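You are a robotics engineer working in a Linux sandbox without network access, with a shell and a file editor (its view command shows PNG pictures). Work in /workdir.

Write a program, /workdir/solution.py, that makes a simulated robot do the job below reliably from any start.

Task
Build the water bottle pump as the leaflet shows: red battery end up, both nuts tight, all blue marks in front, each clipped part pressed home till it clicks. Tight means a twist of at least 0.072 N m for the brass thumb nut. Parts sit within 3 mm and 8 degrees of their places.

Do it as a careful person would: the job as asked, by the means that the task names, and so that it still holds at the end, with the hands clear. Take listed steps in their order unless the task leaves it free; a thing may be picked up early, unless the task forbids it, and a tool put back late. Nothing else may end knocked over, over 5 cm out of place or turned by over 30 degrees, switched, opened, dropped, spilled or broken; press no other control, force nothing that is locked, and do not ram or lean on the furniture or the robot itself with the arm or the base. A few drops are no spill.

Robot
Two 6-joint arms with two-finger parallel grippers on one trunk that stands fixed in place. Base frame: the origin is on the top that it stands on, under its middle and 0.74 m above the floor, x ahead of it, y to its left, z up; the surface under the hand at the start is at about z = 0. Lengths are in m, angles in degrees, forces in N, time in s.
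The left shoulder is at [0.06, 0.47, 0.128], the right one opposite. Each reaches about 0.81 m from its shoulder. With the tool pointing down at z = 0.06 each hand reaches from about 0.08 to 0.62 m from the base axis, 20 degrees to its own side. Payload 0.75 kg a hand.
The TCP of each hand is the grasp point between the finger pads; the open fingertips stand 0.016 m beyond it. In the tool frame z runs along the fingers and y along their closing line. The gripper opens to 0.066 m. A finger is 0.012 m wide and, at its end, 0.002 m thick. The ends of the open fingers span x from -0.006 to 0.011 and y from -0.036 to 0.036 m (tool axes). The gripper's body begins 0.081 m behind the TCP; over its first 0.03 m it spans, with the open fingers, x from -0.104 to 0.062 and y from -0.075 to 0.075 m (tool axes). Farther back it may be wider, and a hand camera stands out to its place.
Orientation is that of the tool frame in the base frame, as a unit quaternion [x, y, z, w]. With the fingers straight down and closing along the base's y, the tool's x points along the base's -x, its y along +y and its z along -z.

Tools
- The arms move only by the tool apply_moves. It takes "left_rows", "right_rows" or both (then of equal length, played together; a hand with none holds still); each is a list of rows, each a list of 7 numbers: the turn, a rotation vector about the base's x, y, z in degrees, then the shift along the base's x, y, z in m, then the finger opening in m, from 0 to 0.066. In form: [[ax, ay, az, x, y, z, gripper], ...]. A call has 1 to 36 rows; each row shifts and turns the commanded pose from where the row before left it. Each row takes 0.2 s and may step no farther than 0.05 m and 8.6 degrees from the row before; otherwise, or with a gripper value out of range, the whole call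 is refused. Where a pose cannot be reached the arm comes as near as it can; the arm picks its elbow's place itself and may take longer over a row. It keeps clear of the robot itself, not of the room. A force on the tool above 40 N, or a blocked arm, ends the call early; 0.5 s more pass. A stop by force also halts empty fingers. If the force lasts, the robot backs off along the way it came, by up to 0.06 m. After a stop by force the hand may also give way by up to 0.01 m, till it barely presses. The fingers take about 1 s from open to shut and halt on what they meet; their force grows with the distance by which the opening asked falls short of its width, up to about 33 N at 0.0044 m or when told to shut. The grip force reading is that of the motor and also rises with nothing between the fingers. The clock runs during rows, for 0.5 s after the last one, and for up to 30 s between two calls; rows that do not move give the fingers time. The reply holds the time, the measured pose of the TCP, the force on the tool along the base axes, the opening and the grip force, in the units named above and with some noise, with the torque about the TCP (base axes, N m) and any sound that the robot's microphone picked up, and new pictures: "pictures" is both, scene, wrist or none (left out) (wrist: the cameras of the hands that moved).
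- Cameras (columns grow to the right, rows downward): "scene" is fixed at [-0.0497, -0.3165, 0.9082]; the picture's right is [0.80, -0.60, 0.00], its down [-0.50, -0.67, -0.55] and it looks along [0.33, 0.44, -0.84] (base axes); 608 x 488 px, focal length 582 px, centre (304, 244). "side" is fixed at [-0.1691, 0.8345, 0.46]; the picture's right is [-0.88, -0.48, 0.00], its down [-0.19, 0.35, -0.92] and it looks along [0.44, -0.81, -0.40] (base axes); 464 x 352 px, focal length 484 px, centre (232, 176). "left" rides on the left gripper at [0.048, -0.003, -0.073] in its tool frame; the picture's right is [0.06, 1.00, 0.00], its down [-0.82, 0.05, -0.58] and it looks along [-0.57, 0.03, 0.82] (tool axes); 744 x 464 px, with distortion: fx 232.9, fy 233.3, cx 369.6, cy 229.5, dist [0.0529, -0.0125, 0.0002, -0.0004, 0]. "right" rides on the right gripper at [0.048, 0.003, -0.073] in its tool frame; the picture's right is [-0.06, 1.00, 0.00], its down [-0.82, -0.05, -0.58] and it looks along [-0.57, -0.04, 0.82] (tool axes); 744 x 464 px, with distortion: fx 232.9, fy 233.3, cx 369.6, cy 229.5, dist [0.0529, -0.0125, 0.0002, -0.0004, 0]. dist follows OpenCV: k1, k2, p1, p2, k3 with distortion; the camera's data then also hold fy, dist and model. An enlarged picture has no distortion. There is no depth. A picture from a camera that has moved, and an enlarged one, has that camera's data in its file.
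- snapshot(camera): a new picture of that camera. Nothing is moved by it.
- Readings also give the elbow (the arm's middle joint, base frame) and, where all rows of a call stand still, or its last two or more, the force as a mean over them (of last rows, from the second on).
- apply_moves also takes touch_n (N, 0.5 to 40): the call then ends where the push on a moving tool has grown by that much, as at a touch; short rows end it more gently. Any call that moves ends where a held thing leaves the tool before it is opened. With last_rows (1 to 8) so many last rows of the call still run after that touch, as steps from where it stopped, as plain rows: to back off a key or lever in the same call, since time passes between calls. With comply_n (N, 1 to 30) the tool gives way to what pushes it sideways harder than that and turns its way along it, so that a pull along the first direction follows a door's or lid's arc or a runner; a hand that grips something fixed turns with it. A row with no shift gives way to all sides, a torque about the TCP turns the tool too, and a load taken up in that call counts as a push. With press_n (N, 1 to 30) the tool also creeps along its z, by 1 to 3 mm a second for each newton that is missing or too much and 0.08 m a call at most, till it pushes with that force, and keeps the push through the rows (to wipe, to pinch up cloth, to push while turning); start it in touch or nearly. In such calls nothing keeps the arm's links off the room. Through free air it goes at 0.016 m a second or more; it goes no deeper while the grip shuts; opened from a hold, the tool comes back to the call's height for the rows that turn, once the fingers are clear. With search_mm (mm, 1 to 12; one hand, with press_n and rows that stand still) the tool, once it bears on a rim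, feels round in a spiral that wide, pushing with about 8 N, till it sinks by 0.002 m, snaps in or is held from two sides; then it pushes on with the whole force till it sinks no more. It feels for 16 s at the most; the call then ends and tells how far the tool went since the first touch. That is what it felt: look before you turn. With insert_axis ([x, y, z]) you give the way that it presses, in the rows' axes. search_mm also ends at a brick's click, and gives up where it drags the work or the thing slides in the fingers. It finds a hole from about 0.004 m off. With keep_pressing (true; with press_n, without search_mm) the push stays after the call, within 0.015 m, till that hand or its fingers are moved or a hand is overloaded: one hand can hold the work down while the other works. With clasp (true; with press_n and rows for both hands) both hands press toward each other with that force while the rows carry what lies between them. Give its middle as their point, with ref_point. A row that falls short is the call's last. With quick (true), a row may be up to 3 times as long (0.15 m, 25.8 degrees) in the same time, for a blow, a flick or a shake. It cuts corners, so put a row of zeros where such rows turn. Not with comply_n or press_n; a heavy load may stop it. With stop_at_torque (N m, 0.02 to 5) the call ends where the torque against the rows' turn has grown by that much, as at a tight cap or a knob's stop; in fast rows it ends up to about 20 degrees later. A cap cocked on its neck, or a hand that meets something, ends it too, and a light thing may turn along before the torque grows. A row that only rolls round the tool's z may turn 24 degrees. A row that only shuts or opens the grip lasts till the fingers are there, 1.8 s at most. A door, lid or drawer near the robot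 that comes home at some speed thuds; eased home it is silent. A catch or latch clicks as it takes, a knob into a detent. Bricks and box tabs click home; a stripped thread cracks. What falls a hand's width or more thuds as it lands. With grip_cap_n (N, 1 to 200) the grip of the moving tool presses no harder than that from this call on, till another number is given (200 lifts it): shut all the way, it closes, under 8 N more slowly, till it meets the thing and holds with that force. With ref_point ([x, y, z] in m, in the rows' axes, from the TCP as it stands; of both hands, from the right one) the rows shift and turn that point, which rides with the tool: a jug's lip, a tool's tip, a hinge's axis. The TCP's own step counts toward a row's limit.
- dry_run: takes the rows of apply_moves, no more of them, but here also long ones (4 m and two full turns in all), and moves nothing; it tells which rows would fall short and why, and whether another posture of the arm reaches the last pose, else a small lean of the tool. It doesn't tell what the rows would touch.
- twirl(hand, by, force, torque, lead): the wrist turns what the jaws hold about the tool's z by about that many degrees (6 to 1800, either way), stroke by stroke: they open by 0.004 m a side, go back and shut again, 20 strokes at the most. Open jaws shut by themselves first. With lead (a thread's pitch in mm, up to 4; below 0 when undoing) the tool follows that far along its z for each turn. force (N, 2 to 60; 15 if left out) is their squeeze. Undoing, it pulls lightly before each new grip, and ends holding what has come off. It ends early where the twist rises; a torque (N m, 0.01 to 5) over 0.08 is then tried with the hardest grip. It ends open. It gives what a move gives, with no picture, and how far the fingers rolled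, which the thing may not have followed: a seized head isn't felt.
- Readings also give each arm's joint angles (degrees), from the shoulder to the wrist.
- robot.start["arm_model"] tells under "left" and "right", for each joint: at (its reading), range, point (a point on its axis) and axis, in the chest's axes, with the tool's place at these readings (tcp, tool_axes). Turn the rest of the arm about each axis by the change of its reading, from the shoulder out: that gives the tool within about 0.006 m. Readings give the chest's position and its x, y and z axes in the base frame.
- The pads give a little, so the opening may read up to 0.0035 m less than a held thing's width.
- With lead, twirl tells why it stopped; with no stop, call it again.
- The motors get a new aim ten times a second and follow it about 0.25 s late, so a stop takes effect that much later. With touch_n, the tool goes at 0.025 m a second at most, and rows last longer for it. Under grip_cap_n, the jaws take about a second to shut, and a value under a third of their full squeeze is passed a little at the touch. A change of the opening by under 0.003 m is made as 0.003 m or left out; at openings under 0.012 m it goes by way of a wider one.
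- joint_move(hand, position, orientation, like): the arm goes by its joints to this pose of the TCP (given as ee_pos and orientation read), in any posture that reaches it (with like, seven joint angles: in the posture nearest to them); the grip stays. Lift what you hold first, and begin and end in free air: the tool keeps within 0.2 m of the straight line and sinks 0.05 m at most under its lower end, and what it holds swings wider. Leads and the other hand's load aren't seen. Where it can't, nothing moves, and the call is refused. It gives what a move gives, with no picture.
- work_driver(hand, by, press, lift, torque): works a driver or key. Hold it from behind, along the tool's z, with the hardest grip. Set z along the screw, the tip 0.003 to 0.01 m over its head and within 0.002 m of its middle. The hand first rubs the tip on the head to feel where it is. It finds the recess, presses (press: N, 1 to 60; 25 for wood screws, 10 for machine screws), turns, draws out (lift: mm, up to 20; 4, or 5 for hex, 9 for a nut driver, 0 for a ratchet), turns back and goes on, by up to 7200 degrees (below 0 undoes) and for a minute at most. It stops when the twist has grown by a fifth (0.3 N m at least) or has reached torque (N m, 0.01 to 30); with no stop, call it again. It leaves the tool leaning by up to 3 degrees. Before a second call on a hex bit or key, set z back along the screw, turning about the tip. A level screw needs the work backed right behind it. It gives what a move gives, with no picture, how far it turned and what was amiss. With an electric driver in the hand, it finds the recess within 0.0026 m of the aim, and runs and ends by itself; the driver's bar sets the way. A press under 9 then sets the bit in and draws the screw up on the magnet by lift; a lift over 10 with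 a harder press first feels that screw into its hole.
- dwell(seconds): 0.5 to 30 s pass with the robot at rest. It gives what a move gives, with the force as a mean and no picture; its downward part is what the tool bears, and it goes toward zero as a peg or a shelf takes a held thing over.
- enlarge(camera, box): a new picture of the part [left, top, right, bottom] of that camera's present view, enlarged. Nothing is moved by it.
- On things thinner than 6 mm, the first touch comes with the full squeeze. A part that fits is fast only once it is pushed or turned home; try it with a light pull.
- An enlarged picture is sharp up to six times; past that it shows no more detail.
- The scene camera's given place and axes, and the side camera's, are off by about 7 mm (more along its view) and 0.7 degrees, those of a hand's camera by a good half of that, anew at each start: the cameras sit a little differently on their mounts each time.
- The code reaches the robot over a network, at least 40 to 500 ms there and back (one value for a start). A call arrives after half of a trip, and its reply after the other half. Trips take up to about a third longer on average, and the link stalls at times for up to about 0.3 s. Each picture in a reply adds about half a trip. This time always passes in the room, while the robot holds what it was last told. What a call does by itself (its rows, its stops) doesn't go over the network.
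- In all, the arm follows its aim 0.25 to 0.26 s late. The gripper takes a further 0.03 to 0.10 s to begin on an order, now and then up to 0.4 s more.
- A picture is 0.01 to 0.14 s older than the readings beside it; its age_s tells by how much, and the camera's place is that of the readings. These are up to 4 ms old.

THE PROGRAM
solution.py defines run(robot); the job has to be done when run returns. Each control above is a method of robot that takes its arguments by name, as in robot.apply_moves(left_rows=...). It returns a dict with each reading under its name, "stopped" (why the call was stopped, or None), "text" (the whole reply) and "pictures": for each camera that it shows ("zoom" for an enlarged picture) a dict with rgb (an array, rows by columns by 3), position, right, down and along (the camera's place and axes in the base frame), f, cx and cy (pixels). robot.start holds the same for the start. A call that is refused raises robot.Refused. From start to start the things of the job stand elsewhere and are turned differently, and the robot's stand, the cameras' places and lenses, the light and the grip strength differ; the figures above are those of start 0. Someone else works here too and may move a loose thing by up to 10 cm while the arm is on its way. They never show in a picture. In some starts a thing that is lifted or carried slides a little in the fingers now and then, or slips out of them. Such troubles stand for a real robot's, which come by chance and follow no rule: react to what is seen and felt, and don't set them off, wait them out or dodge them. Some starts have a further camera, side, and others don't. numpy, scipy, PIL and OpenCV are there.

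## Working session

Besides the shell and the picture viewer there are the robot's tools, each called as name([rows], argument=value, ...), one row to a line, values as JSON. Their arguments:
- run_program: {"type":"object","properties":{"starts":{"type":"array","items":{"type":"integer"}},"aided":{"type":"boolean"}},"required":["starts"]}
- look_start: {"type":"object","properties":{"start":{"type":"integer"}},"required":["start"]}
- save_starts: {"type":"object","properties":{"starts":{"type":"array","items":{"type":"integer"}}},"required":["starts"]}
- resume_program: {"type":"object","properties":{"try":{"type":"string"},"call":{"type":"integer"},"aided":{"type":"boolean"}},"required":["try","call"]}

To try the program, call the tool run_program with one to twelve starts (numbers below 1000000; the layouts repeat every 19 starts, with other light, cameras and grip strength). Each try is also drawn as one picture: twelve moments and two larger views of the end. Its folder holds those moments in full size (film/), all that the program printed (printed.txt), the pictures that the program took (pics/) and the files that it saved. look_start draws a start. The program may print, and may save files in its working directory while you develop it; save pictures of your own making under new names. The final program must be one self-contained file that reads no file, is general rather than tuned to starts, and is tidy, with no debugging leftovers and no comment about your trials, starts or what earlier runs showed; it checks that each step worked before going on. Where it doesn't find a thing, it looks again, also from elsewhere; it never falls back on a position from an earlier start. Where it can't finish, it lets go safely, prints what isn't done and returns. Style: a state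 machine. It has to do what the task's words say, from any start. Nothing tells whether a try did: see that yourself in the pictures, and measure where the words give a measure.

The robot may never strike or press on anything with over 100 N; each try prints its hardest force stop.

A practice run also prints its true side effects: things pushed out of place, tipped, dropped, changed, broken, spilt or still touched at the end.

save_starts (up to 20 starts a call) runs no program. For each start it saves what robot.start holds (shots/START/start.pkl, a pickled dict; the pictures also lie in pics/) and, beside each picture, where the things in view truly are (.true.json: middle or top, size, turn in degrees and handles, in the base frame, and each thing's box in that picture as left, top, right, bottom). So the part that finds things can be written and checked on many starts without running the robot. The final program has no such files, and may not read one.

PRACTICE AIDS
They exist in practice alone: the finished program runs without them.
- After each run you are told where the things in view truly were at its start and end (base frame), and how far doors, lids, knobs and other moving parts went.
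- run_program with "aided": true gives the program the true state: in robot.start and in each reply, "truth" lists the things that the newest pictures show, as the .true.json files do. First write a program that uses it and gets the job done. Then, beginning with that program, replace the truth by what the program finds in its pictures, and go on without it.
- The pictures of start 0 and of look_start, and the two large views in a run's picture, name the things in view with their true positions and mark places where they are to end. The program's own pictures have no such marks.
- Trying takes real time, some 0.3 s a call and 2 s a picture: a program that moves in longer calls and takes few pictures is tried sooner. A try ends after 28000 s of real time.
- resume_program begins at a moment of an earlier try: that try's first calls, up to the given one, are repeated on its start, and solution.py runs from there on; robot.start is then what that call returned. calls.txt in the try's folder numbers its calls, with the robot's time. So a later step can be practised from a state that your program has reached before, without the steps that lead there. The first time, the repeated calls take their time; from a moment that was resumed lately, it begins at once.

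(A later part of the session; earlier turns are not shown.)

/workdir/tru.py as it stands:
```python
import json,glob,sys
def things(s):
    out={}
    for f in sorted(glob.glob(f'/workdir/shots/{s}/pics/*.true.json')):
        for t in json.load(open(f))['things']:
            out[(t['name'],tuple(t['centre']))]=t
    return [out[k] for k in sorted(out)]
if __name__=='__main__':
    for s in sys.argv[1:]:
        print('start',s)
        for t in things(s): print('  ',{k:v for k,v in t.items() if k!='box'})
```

View /workdir/v/sc0.png

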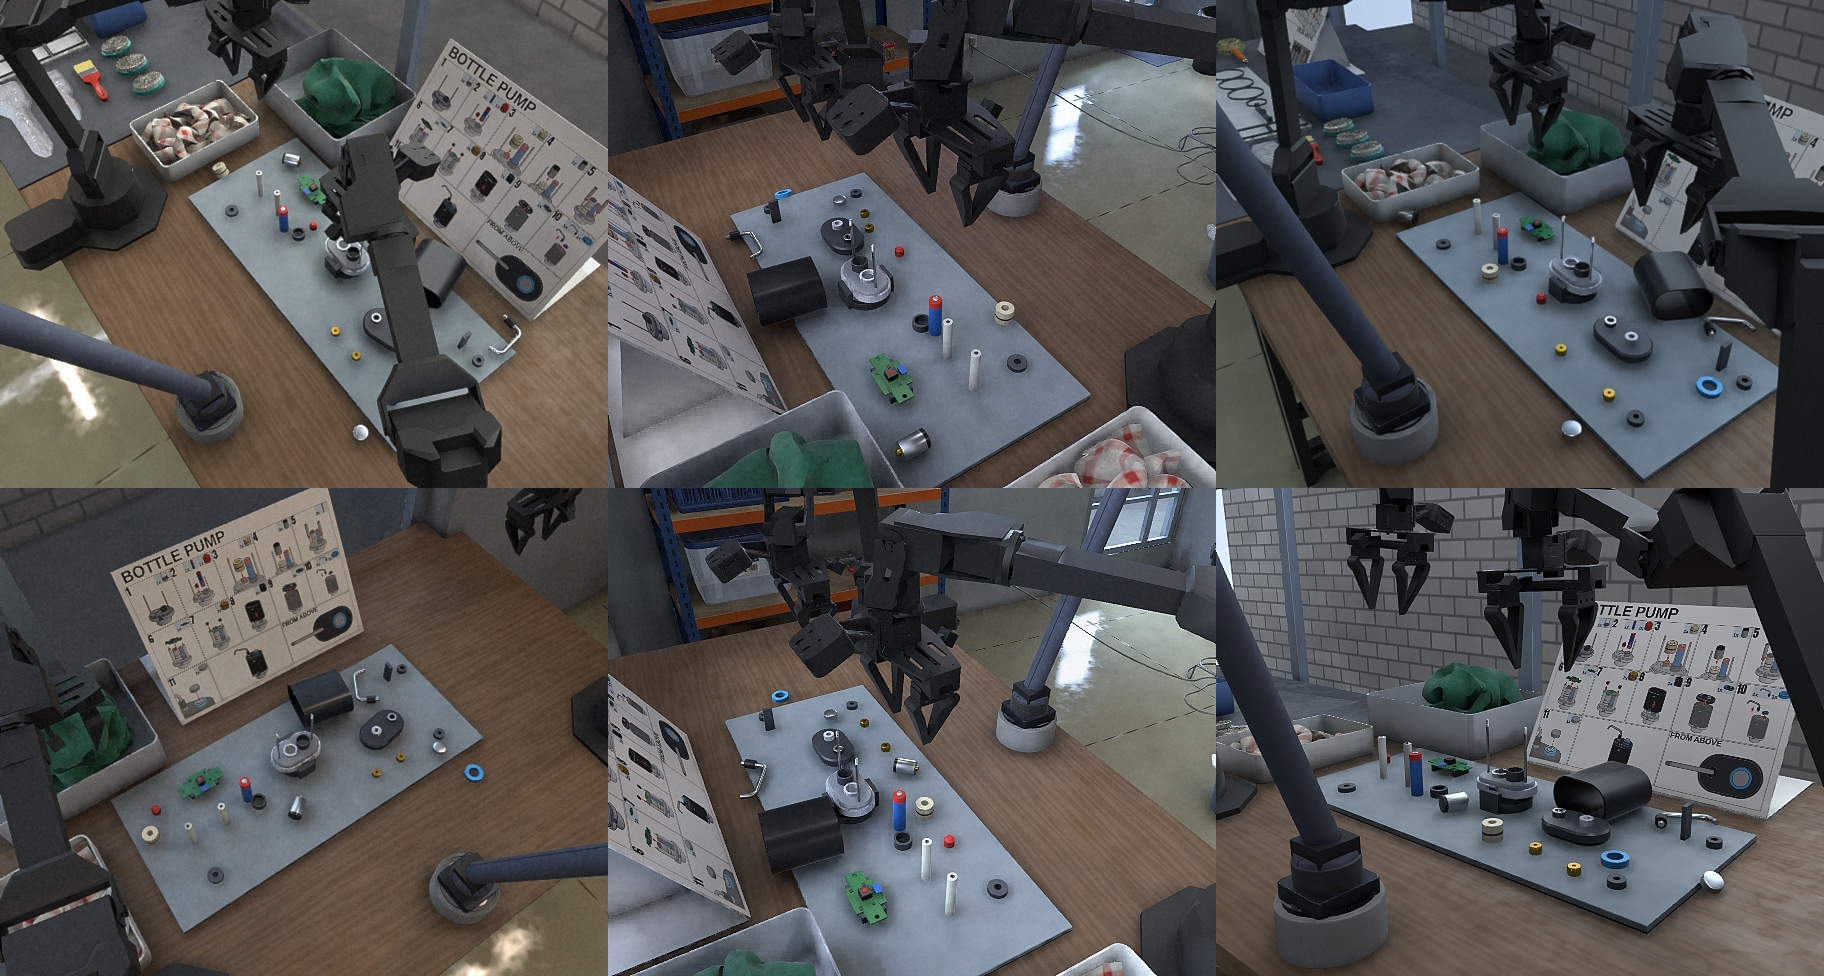

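```bash
cd /workdir; python3 -c "
from tru import things
import collections
D=collections.defaultdict(list)
for s in range(20):
    for t in things(s): D[t['name']].append((s,t))
for n,l in D.items():
    print(n,l[0][1]['size'])
    seen=set()
    for s,t in l:
        k=(tuple(t['centre']),t['yaw'],t['tilt'])
        if k in seen: continue
        seen.add(k)
        print('   ',s,*t['centre'],int(t['yaw']),t['tilt'], '' if t['size']==l[0][1]['size'] else t['size'],end=' |')
    print()
"
python3 -c "
import pickle
for s in range(20):
    d=pickle.load(open(f'shots/{s}/start.pkl','rb'))
    print(s,d['left_ee_pos'],d['right_ee_pos'],d['chest position'],d['arm_model']['left']['point'][1],[(c,p['rgb'].shape[:2],p['f']) for c,p in d['pictures'].items()], d['pictures']['scene']['position'])
"
```

```text
black pump shell [0.093, 0.057, 0.094]
    0 0.437 -0.036 0.038 108 90  |    1 0.453 0.046 0.038 82 90  |    2 0.447 -0.019 0.038 -28 90  |    3 0.415 -0.016 0.038 169 90  |    4 0.435 0.079 0.038 84 90  |    5 0.404 -0.034 0.038 83 90  |    6 0.448 -0.11 0.038 12 90  |    7 0.456 0.117 0.038 -76 90  |    8 0.442 0.078 0.038 85 90  |    9 0.446 -0.096 0.038 -176 90  |    10 0.42 -0.071 0.038 25 90  |    11 0.458 0.132 0.038 -118 90  |    12 0.433 -0.13 0.038 -178 90  |    13 0.436 -0.029 0.038 -178 90  |    14 0.414 -0.025 0.038 82 90  |    15 0.381 -0.158 0.056 177 0  |    16 0.444 0.083 0.038 77 90  |    17 0.448 0.023 0.038 -126 90  |    18 0.458 -0.015 0.038 96 90  |
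blue battery [0.018, 0.018, 0.065]
    0 0.297 0.214 0.042 35 0  |    1 0.3 0.205 0.042 109 0  |    2 0.296 0.21 0.042 -46 0  |    3 0.328 0.196 0.042 158 0  |    4 0.3 0.105 0.042 1 0  |    5 0.292 0.212 0.042 -64 0  |    6 0.334 0.154 0.042 174 0  |    7 0.29 0.137 0.042 -116 0  |    8 0.31 0.185 0.042 -90 0  |    9 0.321 0.109 0.042 141 0  |    12 0.31 0.135 0.042 -90 0  |    13 0.291 0.198 0.042 102 0  |    16 0.291 0.173 0.042 65 0  |    17 0.298 0.159 0.042 -98 0  |
blue lamp ring [0.032, 0.03, 0.008]
    0 0.327 -0.161 0.013 -132 0  |    1 0.354 -0.236 0.009 103 20  |    2 0.352 -0.177 0.013 150 0  |    3 0.146 -0.161 0.004 96 0  |    4 0.346 -0.314 0.004 107 0  |    5 0.284 -0.13 0.013 31 0  |    6 0.185 -0.221 0.011 117 29  |    7 0.323 -0.301 0.004 163 0  |    8 0.329 -0.284 0.004 -116 0  |    9 0.331 -0.219 0.013 -88 0  |    10 0.102 -0.135 0.004 158 0  |    11 0.28 -0.158 0.013 -55 0  |    12 0.118 -0.203 0.004 -168 0  |    13 0.349 -0.128 0.013 -88 0  |    14 0.271 -0.158 0.013 -169 0  |    15 0.344 -0.239 0.009 163 18  |    16 0.35 -0.227 0.012 -68 36  |    17 0.352 -0.251 0.013 2 0  |    18 0.316 -0.284 0.01 106 23  |    19 0.327 -0.161 0.013 -131 0  |
brass thumb nut [0.015, 0.015, 0.01]
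    0 0.24 -0.07 0.014 -90 0  |    0 0.24 -0.015 0.014 -90 0  |    1 0.256 -0.093 0.014 -54 0  |    1 0.269 -0.051 0.014 146 0  |    2 0.238 -0.114 0.014 -102 0  |    4 0.24 -0.065 0.014 -90 0  |    4 0.243 -0.146 0.014 136 0  |    5 0.233 -0.11 0.014 2 0  |    5 0.248 -0.044 0.014 90 0  |    6 0.247 -0.109 0.014 171 0  |    6 0.259 -0.173 0.014 -151 0  |    7 0.224 -0.076 0.014 -135 0  |    8 0.229 -0.092 0.014 -170 0  |    9 0.25 -0.166 0.014 -103 0  |    10 0.239 -0.124 0.014 -177 0  |    10 0.258 0.003 0.014 -179 0  |    11 0.225 -0.123 0.014 25 0  |    12 0.24 -0.12 0.014 -90 0  |    13 0.251 -0.122 0.014 -123 0  |    13 0.269 -0.031 0.014 159 0  |    14 0.246 -0.109 0.014 174 0  |    15 0.247 -0.082 0.014 -60 0  |    15 0.256 -0.041 0.014 -76 0  |    16 0.26 -0.098 0.014 44 0  |    16 0.264 -0.018 0.014 4 0  |
green circuit board [0.08, 0.04, 0.011]
    0 0.395 0.25 0.027 -90 0  |    4 0.395 0.2 0.027 -90 0  |
grey pump lid [0.093, 0.057, 0.027]
    0 0.312 -0.068 0.022 -74 0  |    1 0.32 -0.05 0.022 -90 0  |    3 0.304 -0.076 0.022 100 0  |    4 0.32 -0.1 0.022 -90 0  |    9 0.329 -0.1 0.022 -94 0  |    11 0.124 -0.117 0.013 133 0  |    15 0.169 -0.069 0.018 88 12  |    17 0.319 -0.087 0.022 31 0  |    18 0.332 -0.149 0.022 -55 0  |
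pump base [0.093, 0.057, 0.117]
    0 0.345 0.085 0.067 -90 0  |    4 0.345 0.035 0.067 -90 0  |
pump head [0.026, 0.026, 0.022]
    0 0.277 0.409 0.016 -47 28  |    1 0.203 0.235 0.02 -34 0  |    2 0.253 0.183 0.02 93 0  |    3 0.355 0.365 0.02 75 0  |    4 0.256 0.098 0.02 -8 0  |    5 0.246 0.022 0.02 -10 0  |    6 0.148 0.351 0.011 178 180  |    7 0.244 0.074 0.02 -178 0  |    8 0.212 0.357 0.02 -80 0  |    9 0.261 0.005 0.02 125 0  |    10 0.302 0.38 0.02 174 0  |    11 0.481 0.248 0.013 90 90  |    12 0.163 0.354 0.013 -127 90  |    13 0.386 0.337 0.02 35 0  |    14 0.254 0.287 0.02 23 0  |    15 0.177 0.267 0.015 -84 26  |    16 0.14 0.346 0.011 -77 180  |    17 0.364 0.333 0.02 56 0  |    18 0.284 0.051 0.02 11 0  |
pump motor [0.024, 0.024, 0.039]
    0 0.408 0.337 0.021 -145 90  |    1 0.422 0.345 0.021 -33 90  |    2 0.231 0.431 0.012 -140 90  |    3 0.262 0.137 0.021 -40 90  |    4 0.236 0.004 0.021 103 90  |    5 0.284 0.126 0.021 -13 90  |    6 0.246 0.0 0.021 163 90  |    7 0.26 0.244 0.021 -21 90  |    8 0.263 0.163 0.021 134 90  |    9 0.364 0.132 0.021 130 90  |    10 0.257 0.386 0.021 13 90  |    11 0.406 0.359 0.021 -65 90  |    12 0.208 0.133 0.021 -57 90  |    13 0.366 0.175 0.021 150 90  |    14 0.274 0.091 0.021 -155 90  |    15 0.202 0.203 0.021 27 90  |    16 0.27 0.116 0.021 1 90  |    17 0.248 0.32 0.021 52 90  |    18 0.195 0.182 0.021 28 90  |    19 0.408 0.338 0.021 -145 90  |
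pump parts board [0.62, 0.27, 0.053]
    0 0.325 0.085 0.026 -90 0  |    4 0.325 0.035 0.026 -90 0  |
red valve [0.015, 0.015, 0.016]
    0 0.343 0.182 0.017 -21 0  |    1 0.258 0.033 0.017 173 0  |    2 0.284 0.089 0.017 -16 0  |    3 0.394 0.338 0.017 -26 0  |    4 0.255 0.166 0.017 -104 0  |    5 0.363 0.371 0.017 -19 0  |    6 0.202 0.203 0.017 159 0  |    7 0.404 0.315 0.017 127 0  |    8 0.338 0.347 0.017 169 0  |    9 0.177 0.25 0.008 -149 0  |    10 0.343 0.157 0.017 37 0  |    11 0.272 0.296 0.017 65 0  |    12 0.278 0.197 0.017 -72 0  |    13 0.253 0.326 0.017 -168 0  |    14 0.25 0.023 0.017 -121 0  |    15 0.294 0.128 0.017 -22 0  |    16 0.362 0.17 0.017 -102 0  |    17 0.446 0.244 0.017 -175 0  |    18 0.264 0.114 0.017 -128 0  |
silver key [0.024, 0.024, 0.015]
    0 0.165 -0.171 0.008 10 0  |    1 0.279 -0.147 0.017 -37 0  |    2 0.167 -0.127 0.008 61 0  |    3 0.215 -0.138 0.017 42 0  |    4 0.289 -0.191 0.017 -52 0  |    5 0.309 -0.234 0.007 -78 32  |    6 0.315 -0.269 0.017 114 0  |    7 0.198 -0.15 0.017 -23 0  |    8 0.199 -0.136 0.017 47 0  |    9 0.315 -0.297 0.008 66 0  |    10 0.277 -0.15 0.017 124 0  |    11 0.306 -0.243 0.008 65 0  |    12 0.321 -0.291 0.008 -176 0  |    13 0.196 -0.155 0.017 -171 0  |    14 0.14 -0.152 0.008 -67 0  |    15 0.256 -0.167 0.016 -174 32  |    16 0.265 -0.136 0.017 -26 0  |    17 0.314 -0.191 0.017 33 0  |    18 0.204 -0.176 0.017 -95 0  |
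steel spout [0.081, 0.015, 0.053]
    0 0.461 -0.191 0.013 -1 90  |    1 0.465 -0.122 0.013 -98 90  |    2 0.469 -0.115 0.011 142 96  |    3 0.401 -0.114 0.016 142 101  |    4 0.464 -0.089 0.014 -129 90  |    5 0.434 -0.143 0.015 120 94  |    6 0.394 -0.203 0.016 -166 101  |    7 0.468 -0.162 0.01 -102 75  |    8 0.442 -0.095 0.016 -150 99  |    9 0.481 -0.177 0.011 131 99  |    10 0.382 -0.186 0.016 142 100  |    11 0.428 -0.185 0.015 40 93  |    12 0.385 -0.215 0.016 -171 102  |    13 0.395 -0.165 0.038 -90 1  |    14 0.439 -0.14 0.014 134 90  |    15 0.416 0.094 0.016 120 100  |    16 0.469 -0.097 0.011 -99 77  |    17 0.435 -0.09 0.016 -152 101  |    18 0.439 -0.129 0.016 -114 101  |
white spacer [0.012, 0.012, 0.067]
    0 0.31 0.25 0.043 -90 0  |    0 0.31 0.31 0.043 -90 0  |    4 0.31 0.2 0.043 -90 0  |    4 0.31 0.26 0.043 -90 0  |
0 [0.299, 0.2936, 0.3218] [0.2868, -0.0196, 0.2343] [0.0, 0.0001, 0.1277] [0.06, 0.47, 0.0] [('scene', (488, 608), 581.7), ('right', (464, 744), 232.9), ('left', (464, 744), 232.9), ('side', (352, 464), 483.6)] [-0.0497 -0.3165  0.9082]
1 [0.3262, 0.2627, 0.2751] [0.3466, -0.0644, 0.2341] [0.0001, -0.0001, 0.1279] [0.06, 0.47, 0.0] [('scene', (488, 608), 577.3), ('right', (464, 744), 232.9), ('left', (464, 744), 232.9), ('side', (352, 464), 470.3)] [0.5931 0.6692 0.6145]
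2 [0.3503, 0.2282, 0.2364] [0.3426, -0.0824, 0.2345] [0.0001, -0.0, 0.1279] [0.06, 0.47, 0.0] [('scene', (488, 608), 630.9), ('right', (464, 744), 232.9), ('left', (464, 744), 232.9), ('side', (352, 464), 483.6)] [-0.1763 -0.5011  0.6039]
3 [0.3966, 0.4016, 0.2752] [0.3942, -0.4692, 0.2017] [-0.0001, 0.0001, 0.1279] [0.06, 0.47, 0.0] [('scene', (488, 608), 588.6), ('right', (464, 744), 232.9), ('left', (464, 744), 232.9), ('side', (352, 464), 483.6)] [-0.0919  0.3578  0.9344]
4 [0.3163, 0.1571, 0.2361] [0.337, -0.1028, 0.235] [0.0001, 0.0002, 0.128] [0.06, 0.47, 0.0] [('scene', (488, 608), 559.0), ('right', (464, 744), 232.9), ('left', (464, 744), 232.9), ('side', (352, 464), 483.6)] [0.554  0.6068 0.5929]
5 [0.3131, 0.2788, 0.2842] [0.2861, -0.0276, 0.2339] [-0.0, -0.0, 0.128] [0.06, 0.47, 0.0] [('scene', (488, 608), 670.4), ('right', (464, 744), 232.9), ('left', (464, 744), 232.9), ('side', (352, 464), 433.6)] [-0.32   -0.4997  0.3559]
6 [0.2908, 0.2028, 0.2703] [0.2862, -0.0266, 0.2342] [0.0001, 0.0001, 0.128] [0.06, 0.47, 0.0] [('scene', (488, 608), 636.7), ('right', (464, 744), 232.9), ('left', (464, 744), 232.9), ('side', (352, 464), 483.6)] [0.4791 0.7958 0.5347]
7 [0.3154, 0.2755, 0.3084] [0.3473, -0.0571, 0.2346] [0.0001, -0.0, 0.128] [0.06, 0.47, 0.0] [('scene', (488, 608), 670.4), ('right', (464, 744), 232.9), ('left', (464, 744), 232.9), ('side', (352, 464), 483.6)] [0.4368 1.0243 0.7643]
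8 [0.3411, 0.379, 0.2595] [0.3944, -0.4701, 0.202] [0.0, 0.0001, 0.1282] [0.06, 0.47, 0.0] [('scene', (488, 608), 545.2), ('right', (464, 744), 232.9), ('left', (464, 744), 232.9), ('side', (352, 464), 444.3)] [ 0.1789 -0.7352  0.8218]
9 [0.3297, 0.1261, 0.2354] [0.3186, -0.1523, 0.2362] [0.0001, 0.0001, 0.1281] [0.06, 0.47, 0.0] [('scene', (488, 608), 653.2), ('right', (464, 744), 232.9), ('left', (464, 744), 232.9), ('side', (352, 464), 467.9)] [-0.2974  0.5014  0.6134]
10 [0.2976, 0.2955, 0.3181] [0.2861, -0.0308, 0.2352] [-0.0, -0.0001, 0.1281] [0.06, 0.47, 0.0] [('scene', (488, 608), 581.3), ('right', (464, 744), 232.9), ('left', (464, 744), 232.9), ('side', (352, 464), 429.0)] [0.1226 0.8116 0.6027]
11 [0.3137, 0.278, 0.3322] [0.2865, -0.0231, 0.2345] [0.0001, -0.0, 0.1281] [0.06, 0.47, 0.0] [('scene', (488, 608), 507.9), ('right', (464, 744), 232.9), ('left', (464, 744), 232.9), ('side', (352, 464), 464.5)] [ 0.5982 -0.5018  0.7285]
12 [0.3363, 0.2492, 0.2576] [0.3497, -0.0477, 0.2344] [0.0002, 0.0, 0.128] [0.06, 0.47, 0.0] [('scene', (488, 608), 670.4), ('right', (464, 744), 232.9), ('left', (464, 744), 232.9), ('side', (352, 464), 483.6)] [-0.6375 -1.4251  1.4724]
13 [0.3564, 0.3928, 0.3173] [0.394, -0.4707, 0.2014] [0.0, 0.0002, 0.1279] [0.06, 0.47, 0.0] [('scene', (488, 608), 644.5), ('right', (464, 744), 232.9), ('left', (464, 744), 232.9), ('side', (352, 464), 456.6)] [-0.075  -0.5034  0.8908]
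14 [0.2877, 0.2069, 0.3143] [0.3441, -0.0754, 0.2348] [-0.0, 0.0001, 0.128] [0.06, 0.47, 0.0] [('scene', (488, 608), 670.4), ('right', (464, 744), 232.9), ('left', (464, 744), 232.9), ('side', (352, 464), 483.6)] [-0.5849 -0.9341  1.0696]
15 [0.3591, 0.2978, 0.237] [0.2859, -0.0367, 0.2559] [0.0002, 0.0, 0.128] [0.06, 0.47, 0.0] [('scene', (488, 608), 546.4), ('right', (464, 744), 232.9), ('left', (464, 744), 232.9), ('side', (352, 464), 483.6)] [0.169  0.7381 0.611 ]
16 [0.359, 0.309, 0.2717] [0.2876, -0.0073, 0.2344] [0.0001, 0.0, 0.1281] [0.06, 0.47, 0.0] [('scene', (488, 608), 646.0), ('right', (464, 744), 232.9), ('left', (464, 744), 232.9), ('side', (352, 464), 446.8)] [-0.253   0.5891  0.6783]
17 [0.3163, 0.2754, 0.3199] [0.3503, -0.0427, 0.2348] [-0.0002, 0.0001, 0.128] [0.06, 0.47, 0.0] [('scene', (488, 608), 549.7), ('right', (464, 744), 232.9), ('left', (464, 744), 232.9), ('side', (352, 464), 483.6)] [0.5468 0.4197 0.8624]
18 [0.3551, 0.2207, 0.2362] [0.2819, -0.0628, 0.2703] [0.0, -0.0, 0.1279] [0.06, 0.47, 0.0] [('scene', (488, 608), 516.0), ('right', (464, 744), 232.9), ('left', (464, 744), 232.9), ('side', (352, 464), 483.6)] [ 0.5197 -0.4988  0.7628]
19 [0.2965, 0.3355, 0.3543] [0.2866, -0.0222, 0.2341] [-0.0, -0.0001, 0.1281] [0.06, 0.47, 0.0] [('scene', (488, 608), 581.0), ('right', (464, 744), 232.9), ('left', (464, 744), 232.9), ('side', (352, 464), 463.1)] [-0.1035 -0.2531  0.9188]Traceback (most recent call last):
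  File "<string>", line 8, in <module>
    print(n,l[0][1]['size'])
            ~~~~~~~^^^^^^^^
KeyError: 'size'
```

View /workdir/v/sc1.png

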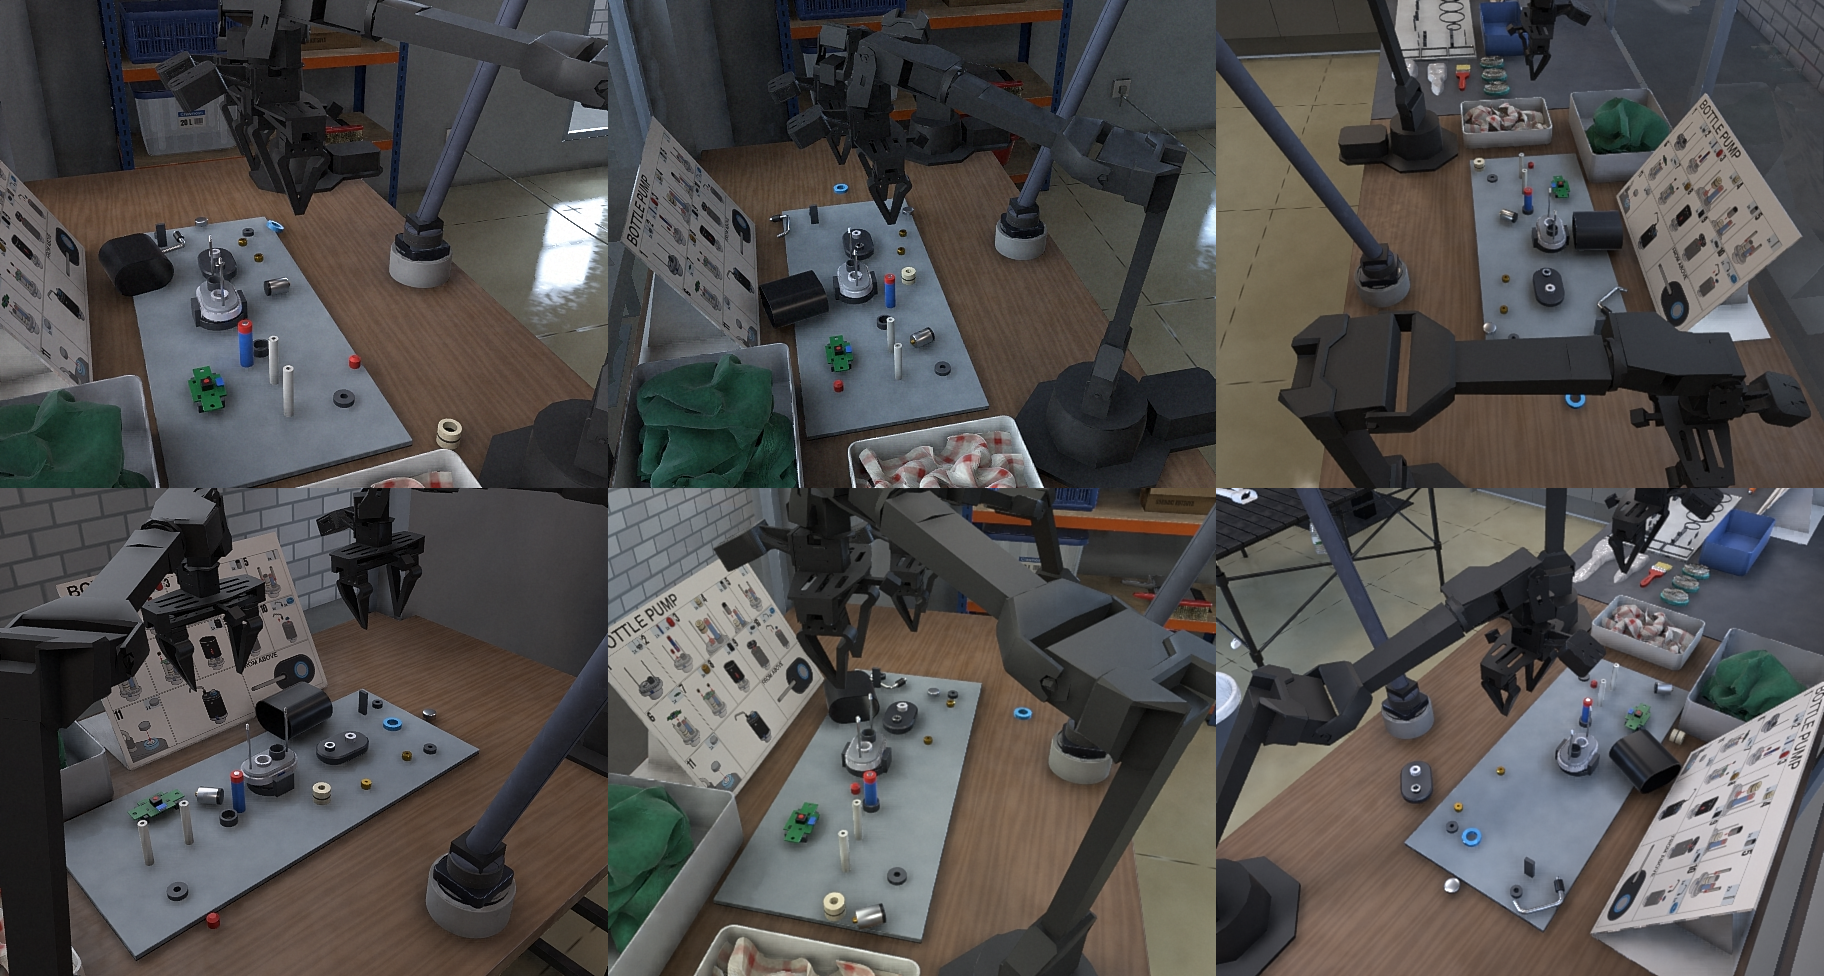

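```bash
cd /workdir; python3 -c "
from tru import things
for s in range(20):
    for t in things(s):
        if 'size' not in t: print(s,t)
" | head -20
cat > solution.py <<'E'
import os,sys,time
import numpy as np
def run(robot):
    print(os.getcwd(), os.listdir('.'))
    t=time.time()
    for box in ([240,250,380,360],[240,340,380,450],[340,250,480,360],[340,350,480,460],[420,300,560,460]):
        r=robot.enlarge(camera='right',box=box)
        p=r['pictures']['zoom']
        print(r['text'],{a:(b if a!='rgb' else b.shape) for a,b in p.items()},time.time()-t)
    for box in ([400,50,520,146],[490,100,608,196],[390,120,510,216],[470,180,590,276],[460,230,580,326]):
        r=robot.enlarge(camera='scene',box=box)
        p=r['pictures']['zoom']
        print(r['text'],{a:(b if a!='rgb' else b.shape) for a,b in p.items()},time.time()-t)
E
```

```text
3 {'name': 'green staff t-shirt', 'centre': [0.588, 0.398, 0.048], 'corners': [[0.504, 0.499, 0.006], [0.525, 0.322, 0.065], [0.679, 0.326, 0.007], [0.652, 0.546, 0.011]], 'top_z': 0.148, 'own_corners': [[0.682, 0.406, 0.008], [0.578, 0.378, 0.006], [0.668, 0.527, 0.016], [0.657, 0.338, 0.005]], 'lies_open': 0.12, 'neck': [0.477, 0.43, 0.008], 'box': [165, 149, 218, 176]}
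3 {'name': 'tea towel', 'centre': [0.291, 0.532, 0.02], 'corners': [[0.19, 0.606, 0.005], [0.182, 0.461, 0.024], [0.404, 0.457, 0.029], [0.404, 0.606, 0.005]], 'top_z': 0.056, 'own_corners': [[0.404, 0.457, 0.029], [0.404, 0.606, 0.005], [0.19, 0.606, 0.005], [0.182, 0.461, 0.024]], 'lies_open': 0.25, 'box': [68, 178, 123, 191]}
8 {'name': 'tea towel', 'centre': [0.291, 0.532, 0.02], 'corners': [[0.19, 0.606, 0.005], [0.182, 0.461, 0.024], [0.404, 0.457, 0.029], [0.404, 0.606, 0.005]], 'top_z': 0.056, 'own_corners': [[0.404, 0.457, 0.029], [0.404, 0.606, 0.005], [0.19, 0.606, 0.005], [0.182, 0.461, 0.024]], 'lies_open': 0.25, 'box': [7, 337, 164, 352]}
13 {'name': 'tea towel', 'centre': [0.291, 0.532, 0.02], 'corners': [[0.19, 0.606, 0.005], [0.182, 0.461, 0.024], [0.404, 0.457, 0.029], [0.404, 0.606, 0.005]], 'top_z': 0.056, 'own_corners': [[0.404, 0.457, 0.029], [0.404, 0.606, 0.005], [0.19, 0.606, 0.005], [0.182, 0.461, 0.024]], 'lies_open': 0.25}
```

run_program(starts=[0], aided=true)

```text
start 0: the program ran to its end; ended at 2 s after 10 calls; force stops 0; side effects: none; picture: runs/002_start0/film.png
truly, at the start (base frame, m): red valve middle [0.343, 0.182, 0.017], turned -21.0 degrees; blue battery middle [0.297, 0.214, 0.042], turned 35.0 degrees; white spacer middle [0.31, 0.25, 0.043], turned -90.0 degrees; white spacer middle [0.31, 0.31, 0.043], turned -90.0 degrees; green circuit board middle [0.395, 0.25, 0.027], turned -90.0 degrees; blue lamp ring middle [0.327, -0.161, 0.013], turned -132.0 degrees; pump head middle [0.277, 0.409, 0.016], turned -47.0 degrees; pump motor middle [0.408, 0.337, 0.021], turned -145.0 degrees; brass thumb nut middle [0.24, -0.015, 0.014], turned -90.0 degrees; brass thumb nut middle [0.24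, -0.07, 0.014], turned -90.0 degrees; black pump shell middle [0.437, -0.036, 0.038], turned 108.0 degrees; grey pump lid middle [0.312, -0.068, 0.022], turned -74.0 degrees; silver key middle [0.165, -0.171, 0.008], turned 10.0 degrees; steel spout middle [0.461, -0.191, 0.013], turned -1.0 degrees; pump base middle [0.345, 0.085, 0.067], turned -90.0 degrees; pump parts board middle [0.325, 0.085, 0.026], turned -90.0 degrees
truly, at the end (base frame, m): red valve middle [0.343, 0.182, 0.017], turned -21.0 degrees; blue battery middle [0.297, 0.214, 0.042], turned 35.0 degrees; white spacer middle [0.31, 0.25, 0.043], turned -90.0 degrees; white spacer middle [0.31, 0.31, 0.043], turned -90.0 degrees; green circuit board middle [0.395, 0.25, 0.027], turned -90.0 degrees; blue lamp ring middle [0.327, -0.161, 0.013], turned -132.0 degrees; pump head middle [0.277, 0.409, 0.016], turned -47.0 degrees; pump motor middle [0.408, 0.337, 0.021], turned -145.0 degrees; brass thumb nut middle [0.24, -0.015, 0.014], turned -90.0 degrees; brass thumb nut middle [0.24, -0.07, 0.014], turned -90.0 degrees; black pump shell middle [0.437, -0.036, 0.038], turned 108.0 degrees; grey pump lid middle [0.312, -0.068, 0.022], turned -74.0 degrees; silver key middle [0.165, -0.171, 0.008], turned 10.0 degrees; steel spout middle [0.461, -0.191, 0.013], turned -1.0 degrees; pump base middle [0.345, 0.085, 0.067], turned -90.0 degrees; pump parts board middle [0.325, 0.085, 0.026], turned -90.0 degrees
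ight': array([ 0.0515,  0.9983, -0.0247]), 'down': array([ 0.823 , -0.0285,  0.5672]), 'along': array([ 0.5657, -0.0496, -0.8231]), 'f': 996.0, 'cx': 201.6, 'cy': -86.6, 'age_s': 0.129, 'rgb': (462, 744, 3)} 1.271458625793457
4.45 times; it has an f, cx and cy of its own {'position': array([ 0.2404, -0.0163,  0.3072]), 'right': array([ 0.0515,  0.9983, -0.0247]), 'down': array([ 0.823 , -0.0285,  0.5673]), 'along': array([ 0.5657, -0.0496, -0.8231]), 'f': 1036.0, 'cx': 196.5, 'cy': -523.5, 'age_s': 0.106, 'rgb': (462, 744, 3)} 1.6537392139434814
3.02 times; it has an f, cx and cy of its own {'position': array([ 0.2404, -0.0163,  0.3072]), 'right': array([ 0.0515,  0.9983, -0.0247]), 'down': array([ 0.823 , -0.0285,  0.5673]), 'along': array([ 0.5657, -0.0496, -0.8231]), 'f': 702.2, 'cx': 20.2, 'cy': -205.8, 'age_s': 0.126, 'rgb': (462, 744, 3)} 2.118561029434204
5.07 times; it has an f, cx and cy of its own {'position': array([-0.0497, -0.3165,  0.9082]), 'right': array([ 0.7983, -0.6022,  0.    ]), 'down': array([-0.5034, -0.6673, -0.549 ]), 'along': array([ 0.3306,  0.4383, -0.8358]), 'f': 2947.2, 'cx': -486.4, 'cy': 983.7, 'age_s': 0.12, 'rgb': (488, 608, 3)} 2.4706196784973145
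5.08 times; it has an f, cx and cy of its own {'position': array([-0.0497, -0.3165,  0.9082]), 'right': array([ 0.7983, -0.6022,  0.    ]), 'down': array([-0.5034, -0.6673, -0.549 ]), 'along': array([ 0.3306,  0.4383, -0.8358]), 'f': 2956.9, 'cx': -937.3, 'cy': 732.0, 'age_s': 0.107, 'rgb': (488, 608, 3)} 2.800351619720459
5.07 times; it has an f, cx and cy of its own {'position': array([-0.0497, -0.3165,  0.9082]), 'right': array([ 0.7983, -0.6022,  0.    ]), 'down': array([-0.5034, -0.6673, -0.549 ]), 'along': array([ 0.3306,  0.4383, -0.8358]), 'f': 2947.2, 'cx': -435.7, 'cy': 629.1, 'age_s': 0.104, 'rgb': (488, 608, 3)} 3.1516072750091553
5.07 times; it has an f, cx and cy of its own {'position': array([-0.0497, -0.3165,  0.9082]), 'right': array([ 0.7983, -0.6022,  0.    ]), 'down': array([-0.5034, -0.6673, -0.549 ]), 'along': array([ 0.3306,  0.4383, -0.8358]), 'f': 2947.2, 'cx': -841.1, 'cy': 325.1, 'age_s': 0.101, 'rgb': (488, 608, 3)} 3.500333309173584
5.07 times; it has an f, cx and cy of its own {'position': array([-0.0497, -0.3165,  0.9082]), 'right': array([ 0.7983, -0.6022,  0.    ]), 'down': array([-0.5034, -0.6673, -0.549 ]), 'along': array([ 0.3306,  0.4383, -0.8358]), 'f': 2947.2, 'cx': -790.4, 'cy': 71.7, 'age_s': 0.101, 'rgb': (488, 608, 3)} 3.838101625442505
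```

```bash
cd /workdir; ls -R runs | head -70; head -c 600 runs/002_start0/printed.txt; cat runs/002_start0/calls.txt
cat > mont.py <<'E'
import sys
from PIL import Image
def mont(files,out,cols=3,rot=False,scale=1):
    ims=[Image.open(f).convert('RGB') for f in files]
    if rot: ims=[i.rotate(180) for i in ims]
    if scale!=1: ims=[i.resize((int(i.width*scale),int(i.height*scale)),Image.LANCZOS) for i in ims]
    w=max(i.width for i in ims);h=max(i.height for i in ims)
    rows=(len(ims)+cols-1)//cols
    W=Image.new('RGB',(w*min(cols,len(ims)),h*rows))
    for k,i in enumerate(ims): W.paste(i,(w*(k%cols),h*(k//cols)))
    W.save(out)
if __name__=='__main__':
    mont(sys.argv[4:],sys.argv[1],int(sys.argv[2]),scale=float(sys.argv[3]))
E
```

```text
runs:
002_start0

runs/002_start0:
calls.txt
film
film.png
pics
printed.txt
solution.py

runs/002_start0/film:
00_0s.png
01_0s.png
02_0s.png
03_0s.png
04_0s.png
05_0s.png
06_2s.png
07_2s.png
08_2s.png
09_2s.png
10_2s.png
11_2s.png

runs/002_start0/pics:
000_left.json
000_left.png
000_right.json
000_right.png
000_scene.json
000_scene.png
000_side.json
000_side.png
001_zoom.json
001_zoom.png
002_zoom.json
002_zoom.png
003_zoom.json
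003_zoom.png
004_zoom.json
004_zoom.png
005_zoom.json
005_zoom.png
006_zoom.json
006_zoom.png
007_zoom.json
007_zoom.png
008_zoom.json
008_zoom.png
009_zoom.json
009_zoom.png
010_zoom.json
010_zoom.png
/workdir/runs/002_start0 ['.link', 'solution.py', 'printed.txt', 'pics']
4.27 times; it has an f, cx and cy of its own {'position': array([ 0.2403, -0.0162,  0.3073]), 'right': array([ 0.0506,  0.9984, -0.0237]), 'down': array([ 0.8245, -0.0284,  0.5652]), 'along': array([ 0.5636, -0.0482, -0.8246]), 'f': 994.5, 'cx': 622.1, 'cy': -86.1, 'age_s': 0.115, 'rgb': (462, 744, 3)} 0.45836424827575684
4.40 times; it has an f, cx and cy of its own {'position': array([ 0.2405, -0.0162,  0.3072]), 'right': array([ 0.0514,  0.9984, -0.0244]), 'down': array([ 0.8234, -0.0285,  0.5668]), 'along': array([ 01 0.1 s enlarge
2 0.3 s enlarge
3 0.6 s enlarge
4 0.8 s enlarge
5 1.0 s enlarge
6 1.2 s enlarge
7 1.4 s enlarge
8 1.7 s enlarge
9 1.9 s enlarge
10 2.1 s enlarge
```

```bash
cd /workdir; python3 -c "
from mont import mont
mont([f'runs/002_start0/pics/{i:03d}_zoom.png' for i in (4,2,3,1)],'v/a.png',2,rot=True)
mont([f'runs/002_start0/pics/{i:03d}_zoom.png' for i in range(6,11)],'v/b.png',3)"
```

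```text
(no output)
```

View /workdir/v/a.png

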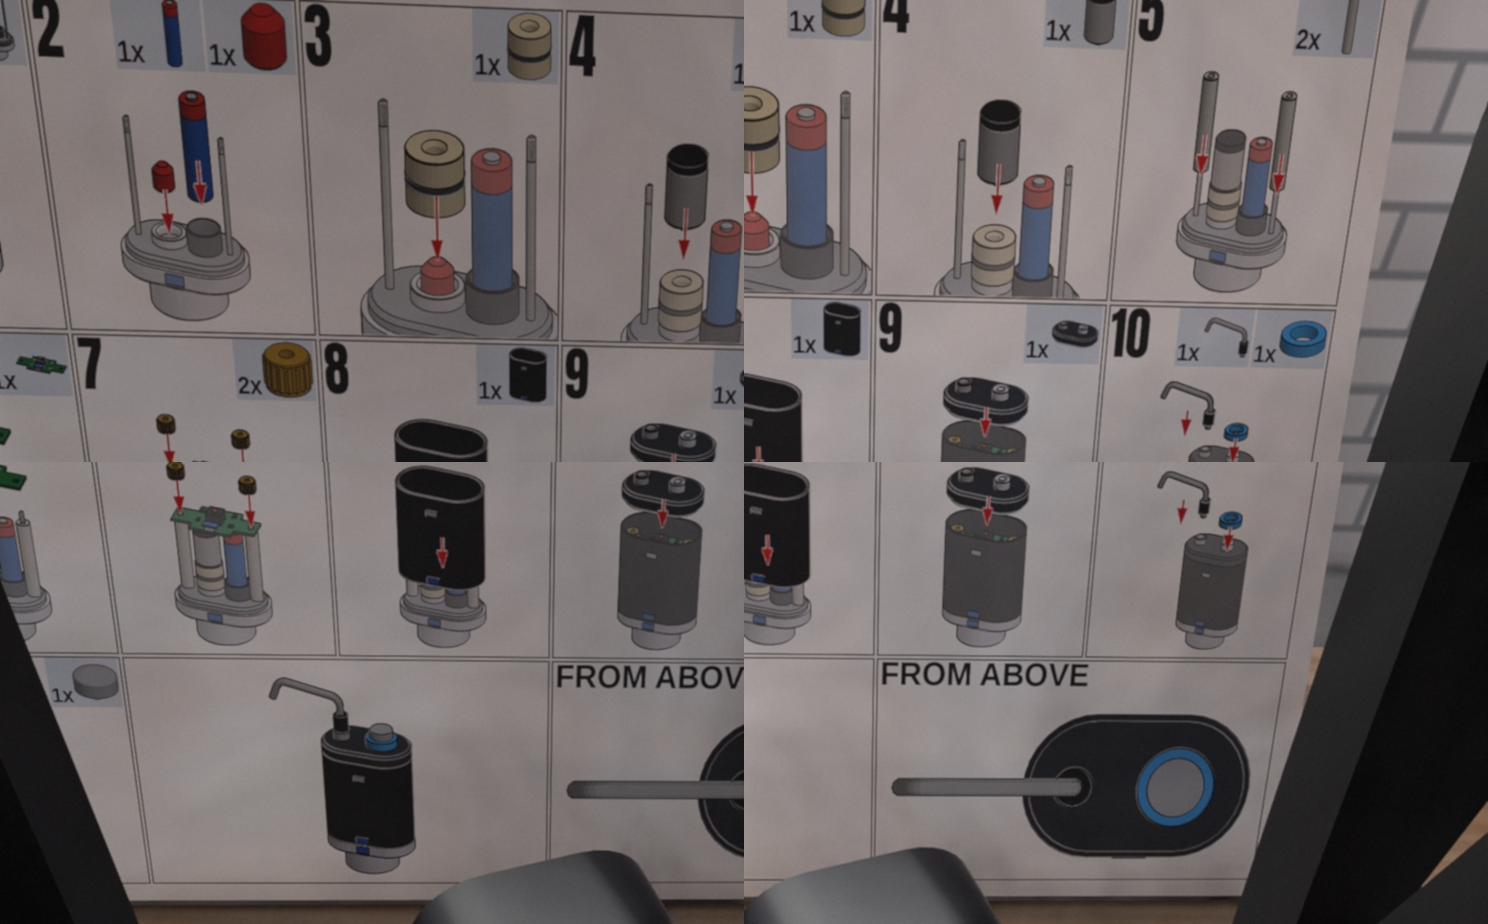

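View /workdir/v/b.png

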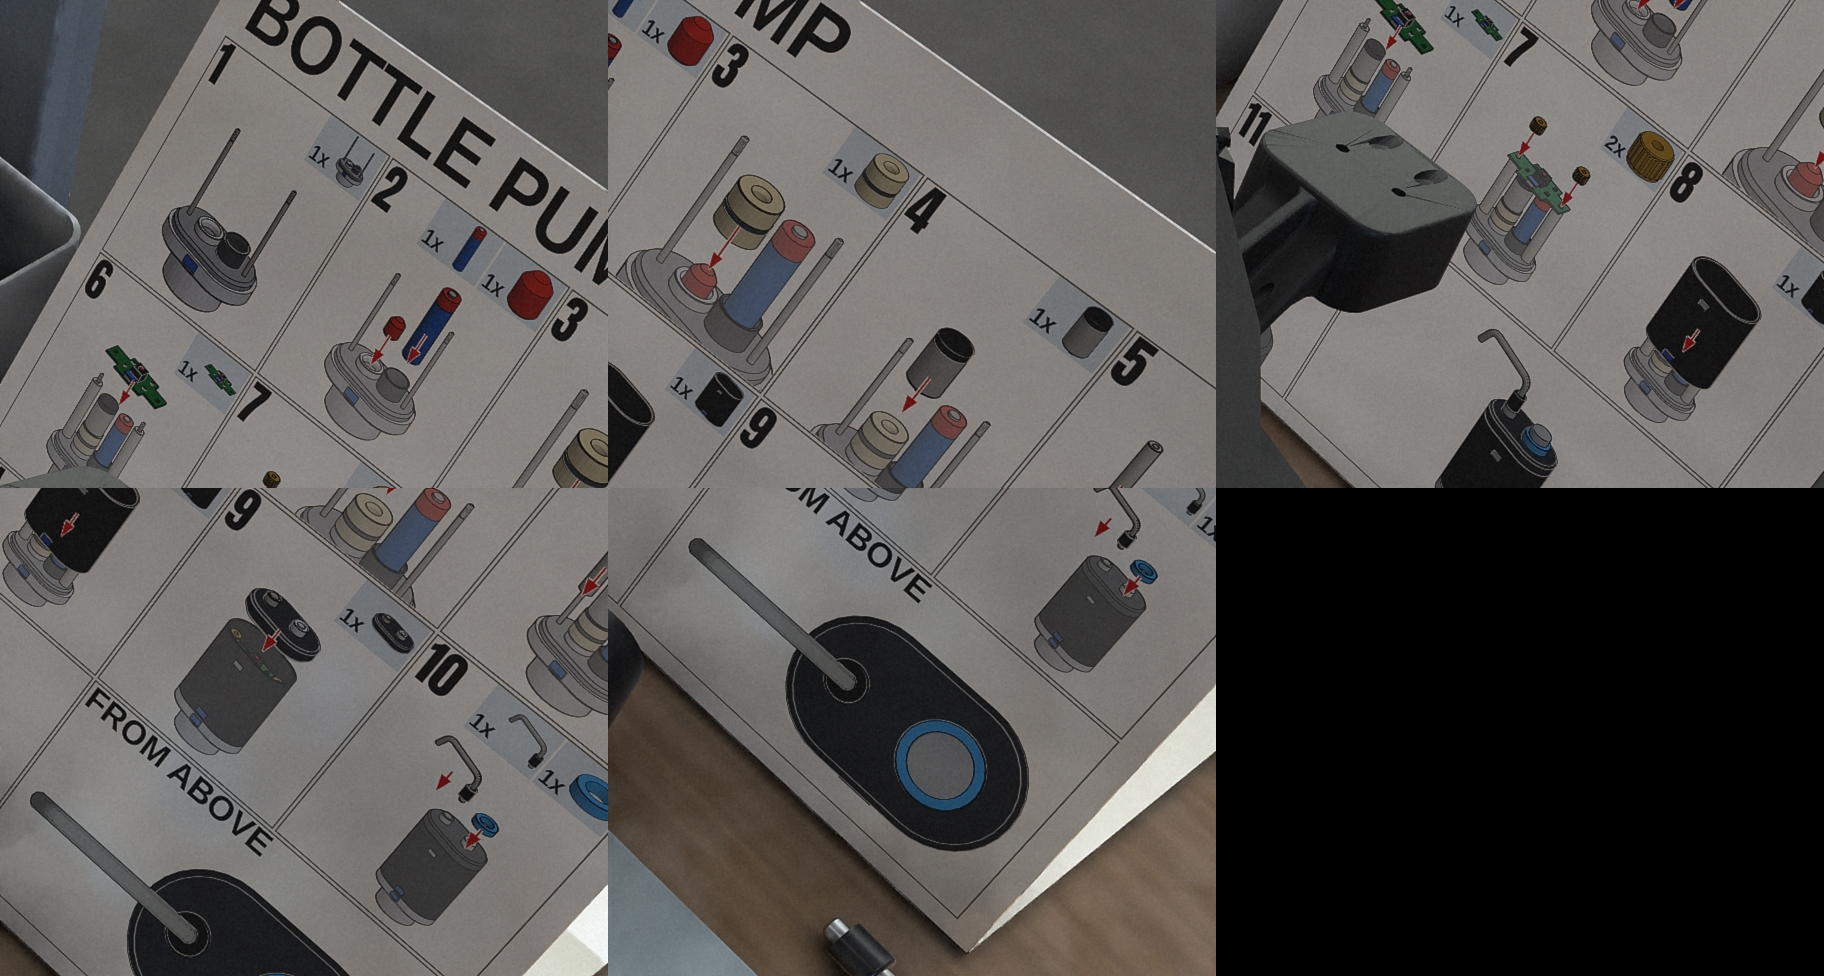

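```bash
cd /workdir; cat > solution.py <<'E'
import os,sys,time,pickle
import numpy as np
from scipy.spatial.transform import Rotation as Rot
def proj(p,X):
    d=np.array(X)-p['position']
    x,y,z=d@p['right'],d@p['down'],d@p['along']
    x/=z;y/=z
    if 'dist' in p:
        k=p['dist'];r=x*x+y*y;s=1+k[0]*r+k[1]*r*r;x*=s;y*=s
    return np.array([p['f']*x+p['cx'],p.get('fy',p['f'])*y+p['cy']]),z
def run(robot):
    s=robot.start
    print(s.keys()); print(s['truth'][:2])
    T={t['name']:t for t in s['truth']}
    p=s['pictures']['scene']
    H,W=p['rgb'].shape[:2]
    for n in ['pump base','pump head','pump motor','green circuit board','black pump shell','grey pump lid','steel spout','blue lamp ring','silver key']:
        if n not in T: continue
        u,z=proj(p,T[n]['centre'])
        w=W/6;h=H/6
        if n=='pump base': w*=1.2;h*=1.2
        l=np.clip(u[0]-w/2,0,W-w);t=np.clip(u[1]-h/2,0,H-h)
        r=robot.enlarge(camera='scene',box=[l,t,l+w,t+h])
    t0=time.time()
    for d in ([0,0,0],[0.02,0,0],[0,0,0],[0.001,0,0],[0.001,0,0],[0.001,0,0],[-0.001,0,0],[-0.001,0,0],[-0.001,0,0],[-0.001,0,0],[-0.001,0,0],[-0.001,0,0],[0,0,0.02],[0,0,-0.02]):
        r=robot.apply_moves(left_rows=[[0,0,0,*d,0.066]])
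        print(d,r['time_s'],r['left_ee_pos'],r['left_orientation'],r['left_contact_force'],r['left_joint angles'],round(time.time()-t0,2))
    print(r['text']); print(r.keys())
    r=robot.dry_run(left_rows=[[0,0,0,0.5,0,0,0.066]]); print(r)
E
```

```text
(no output)
```

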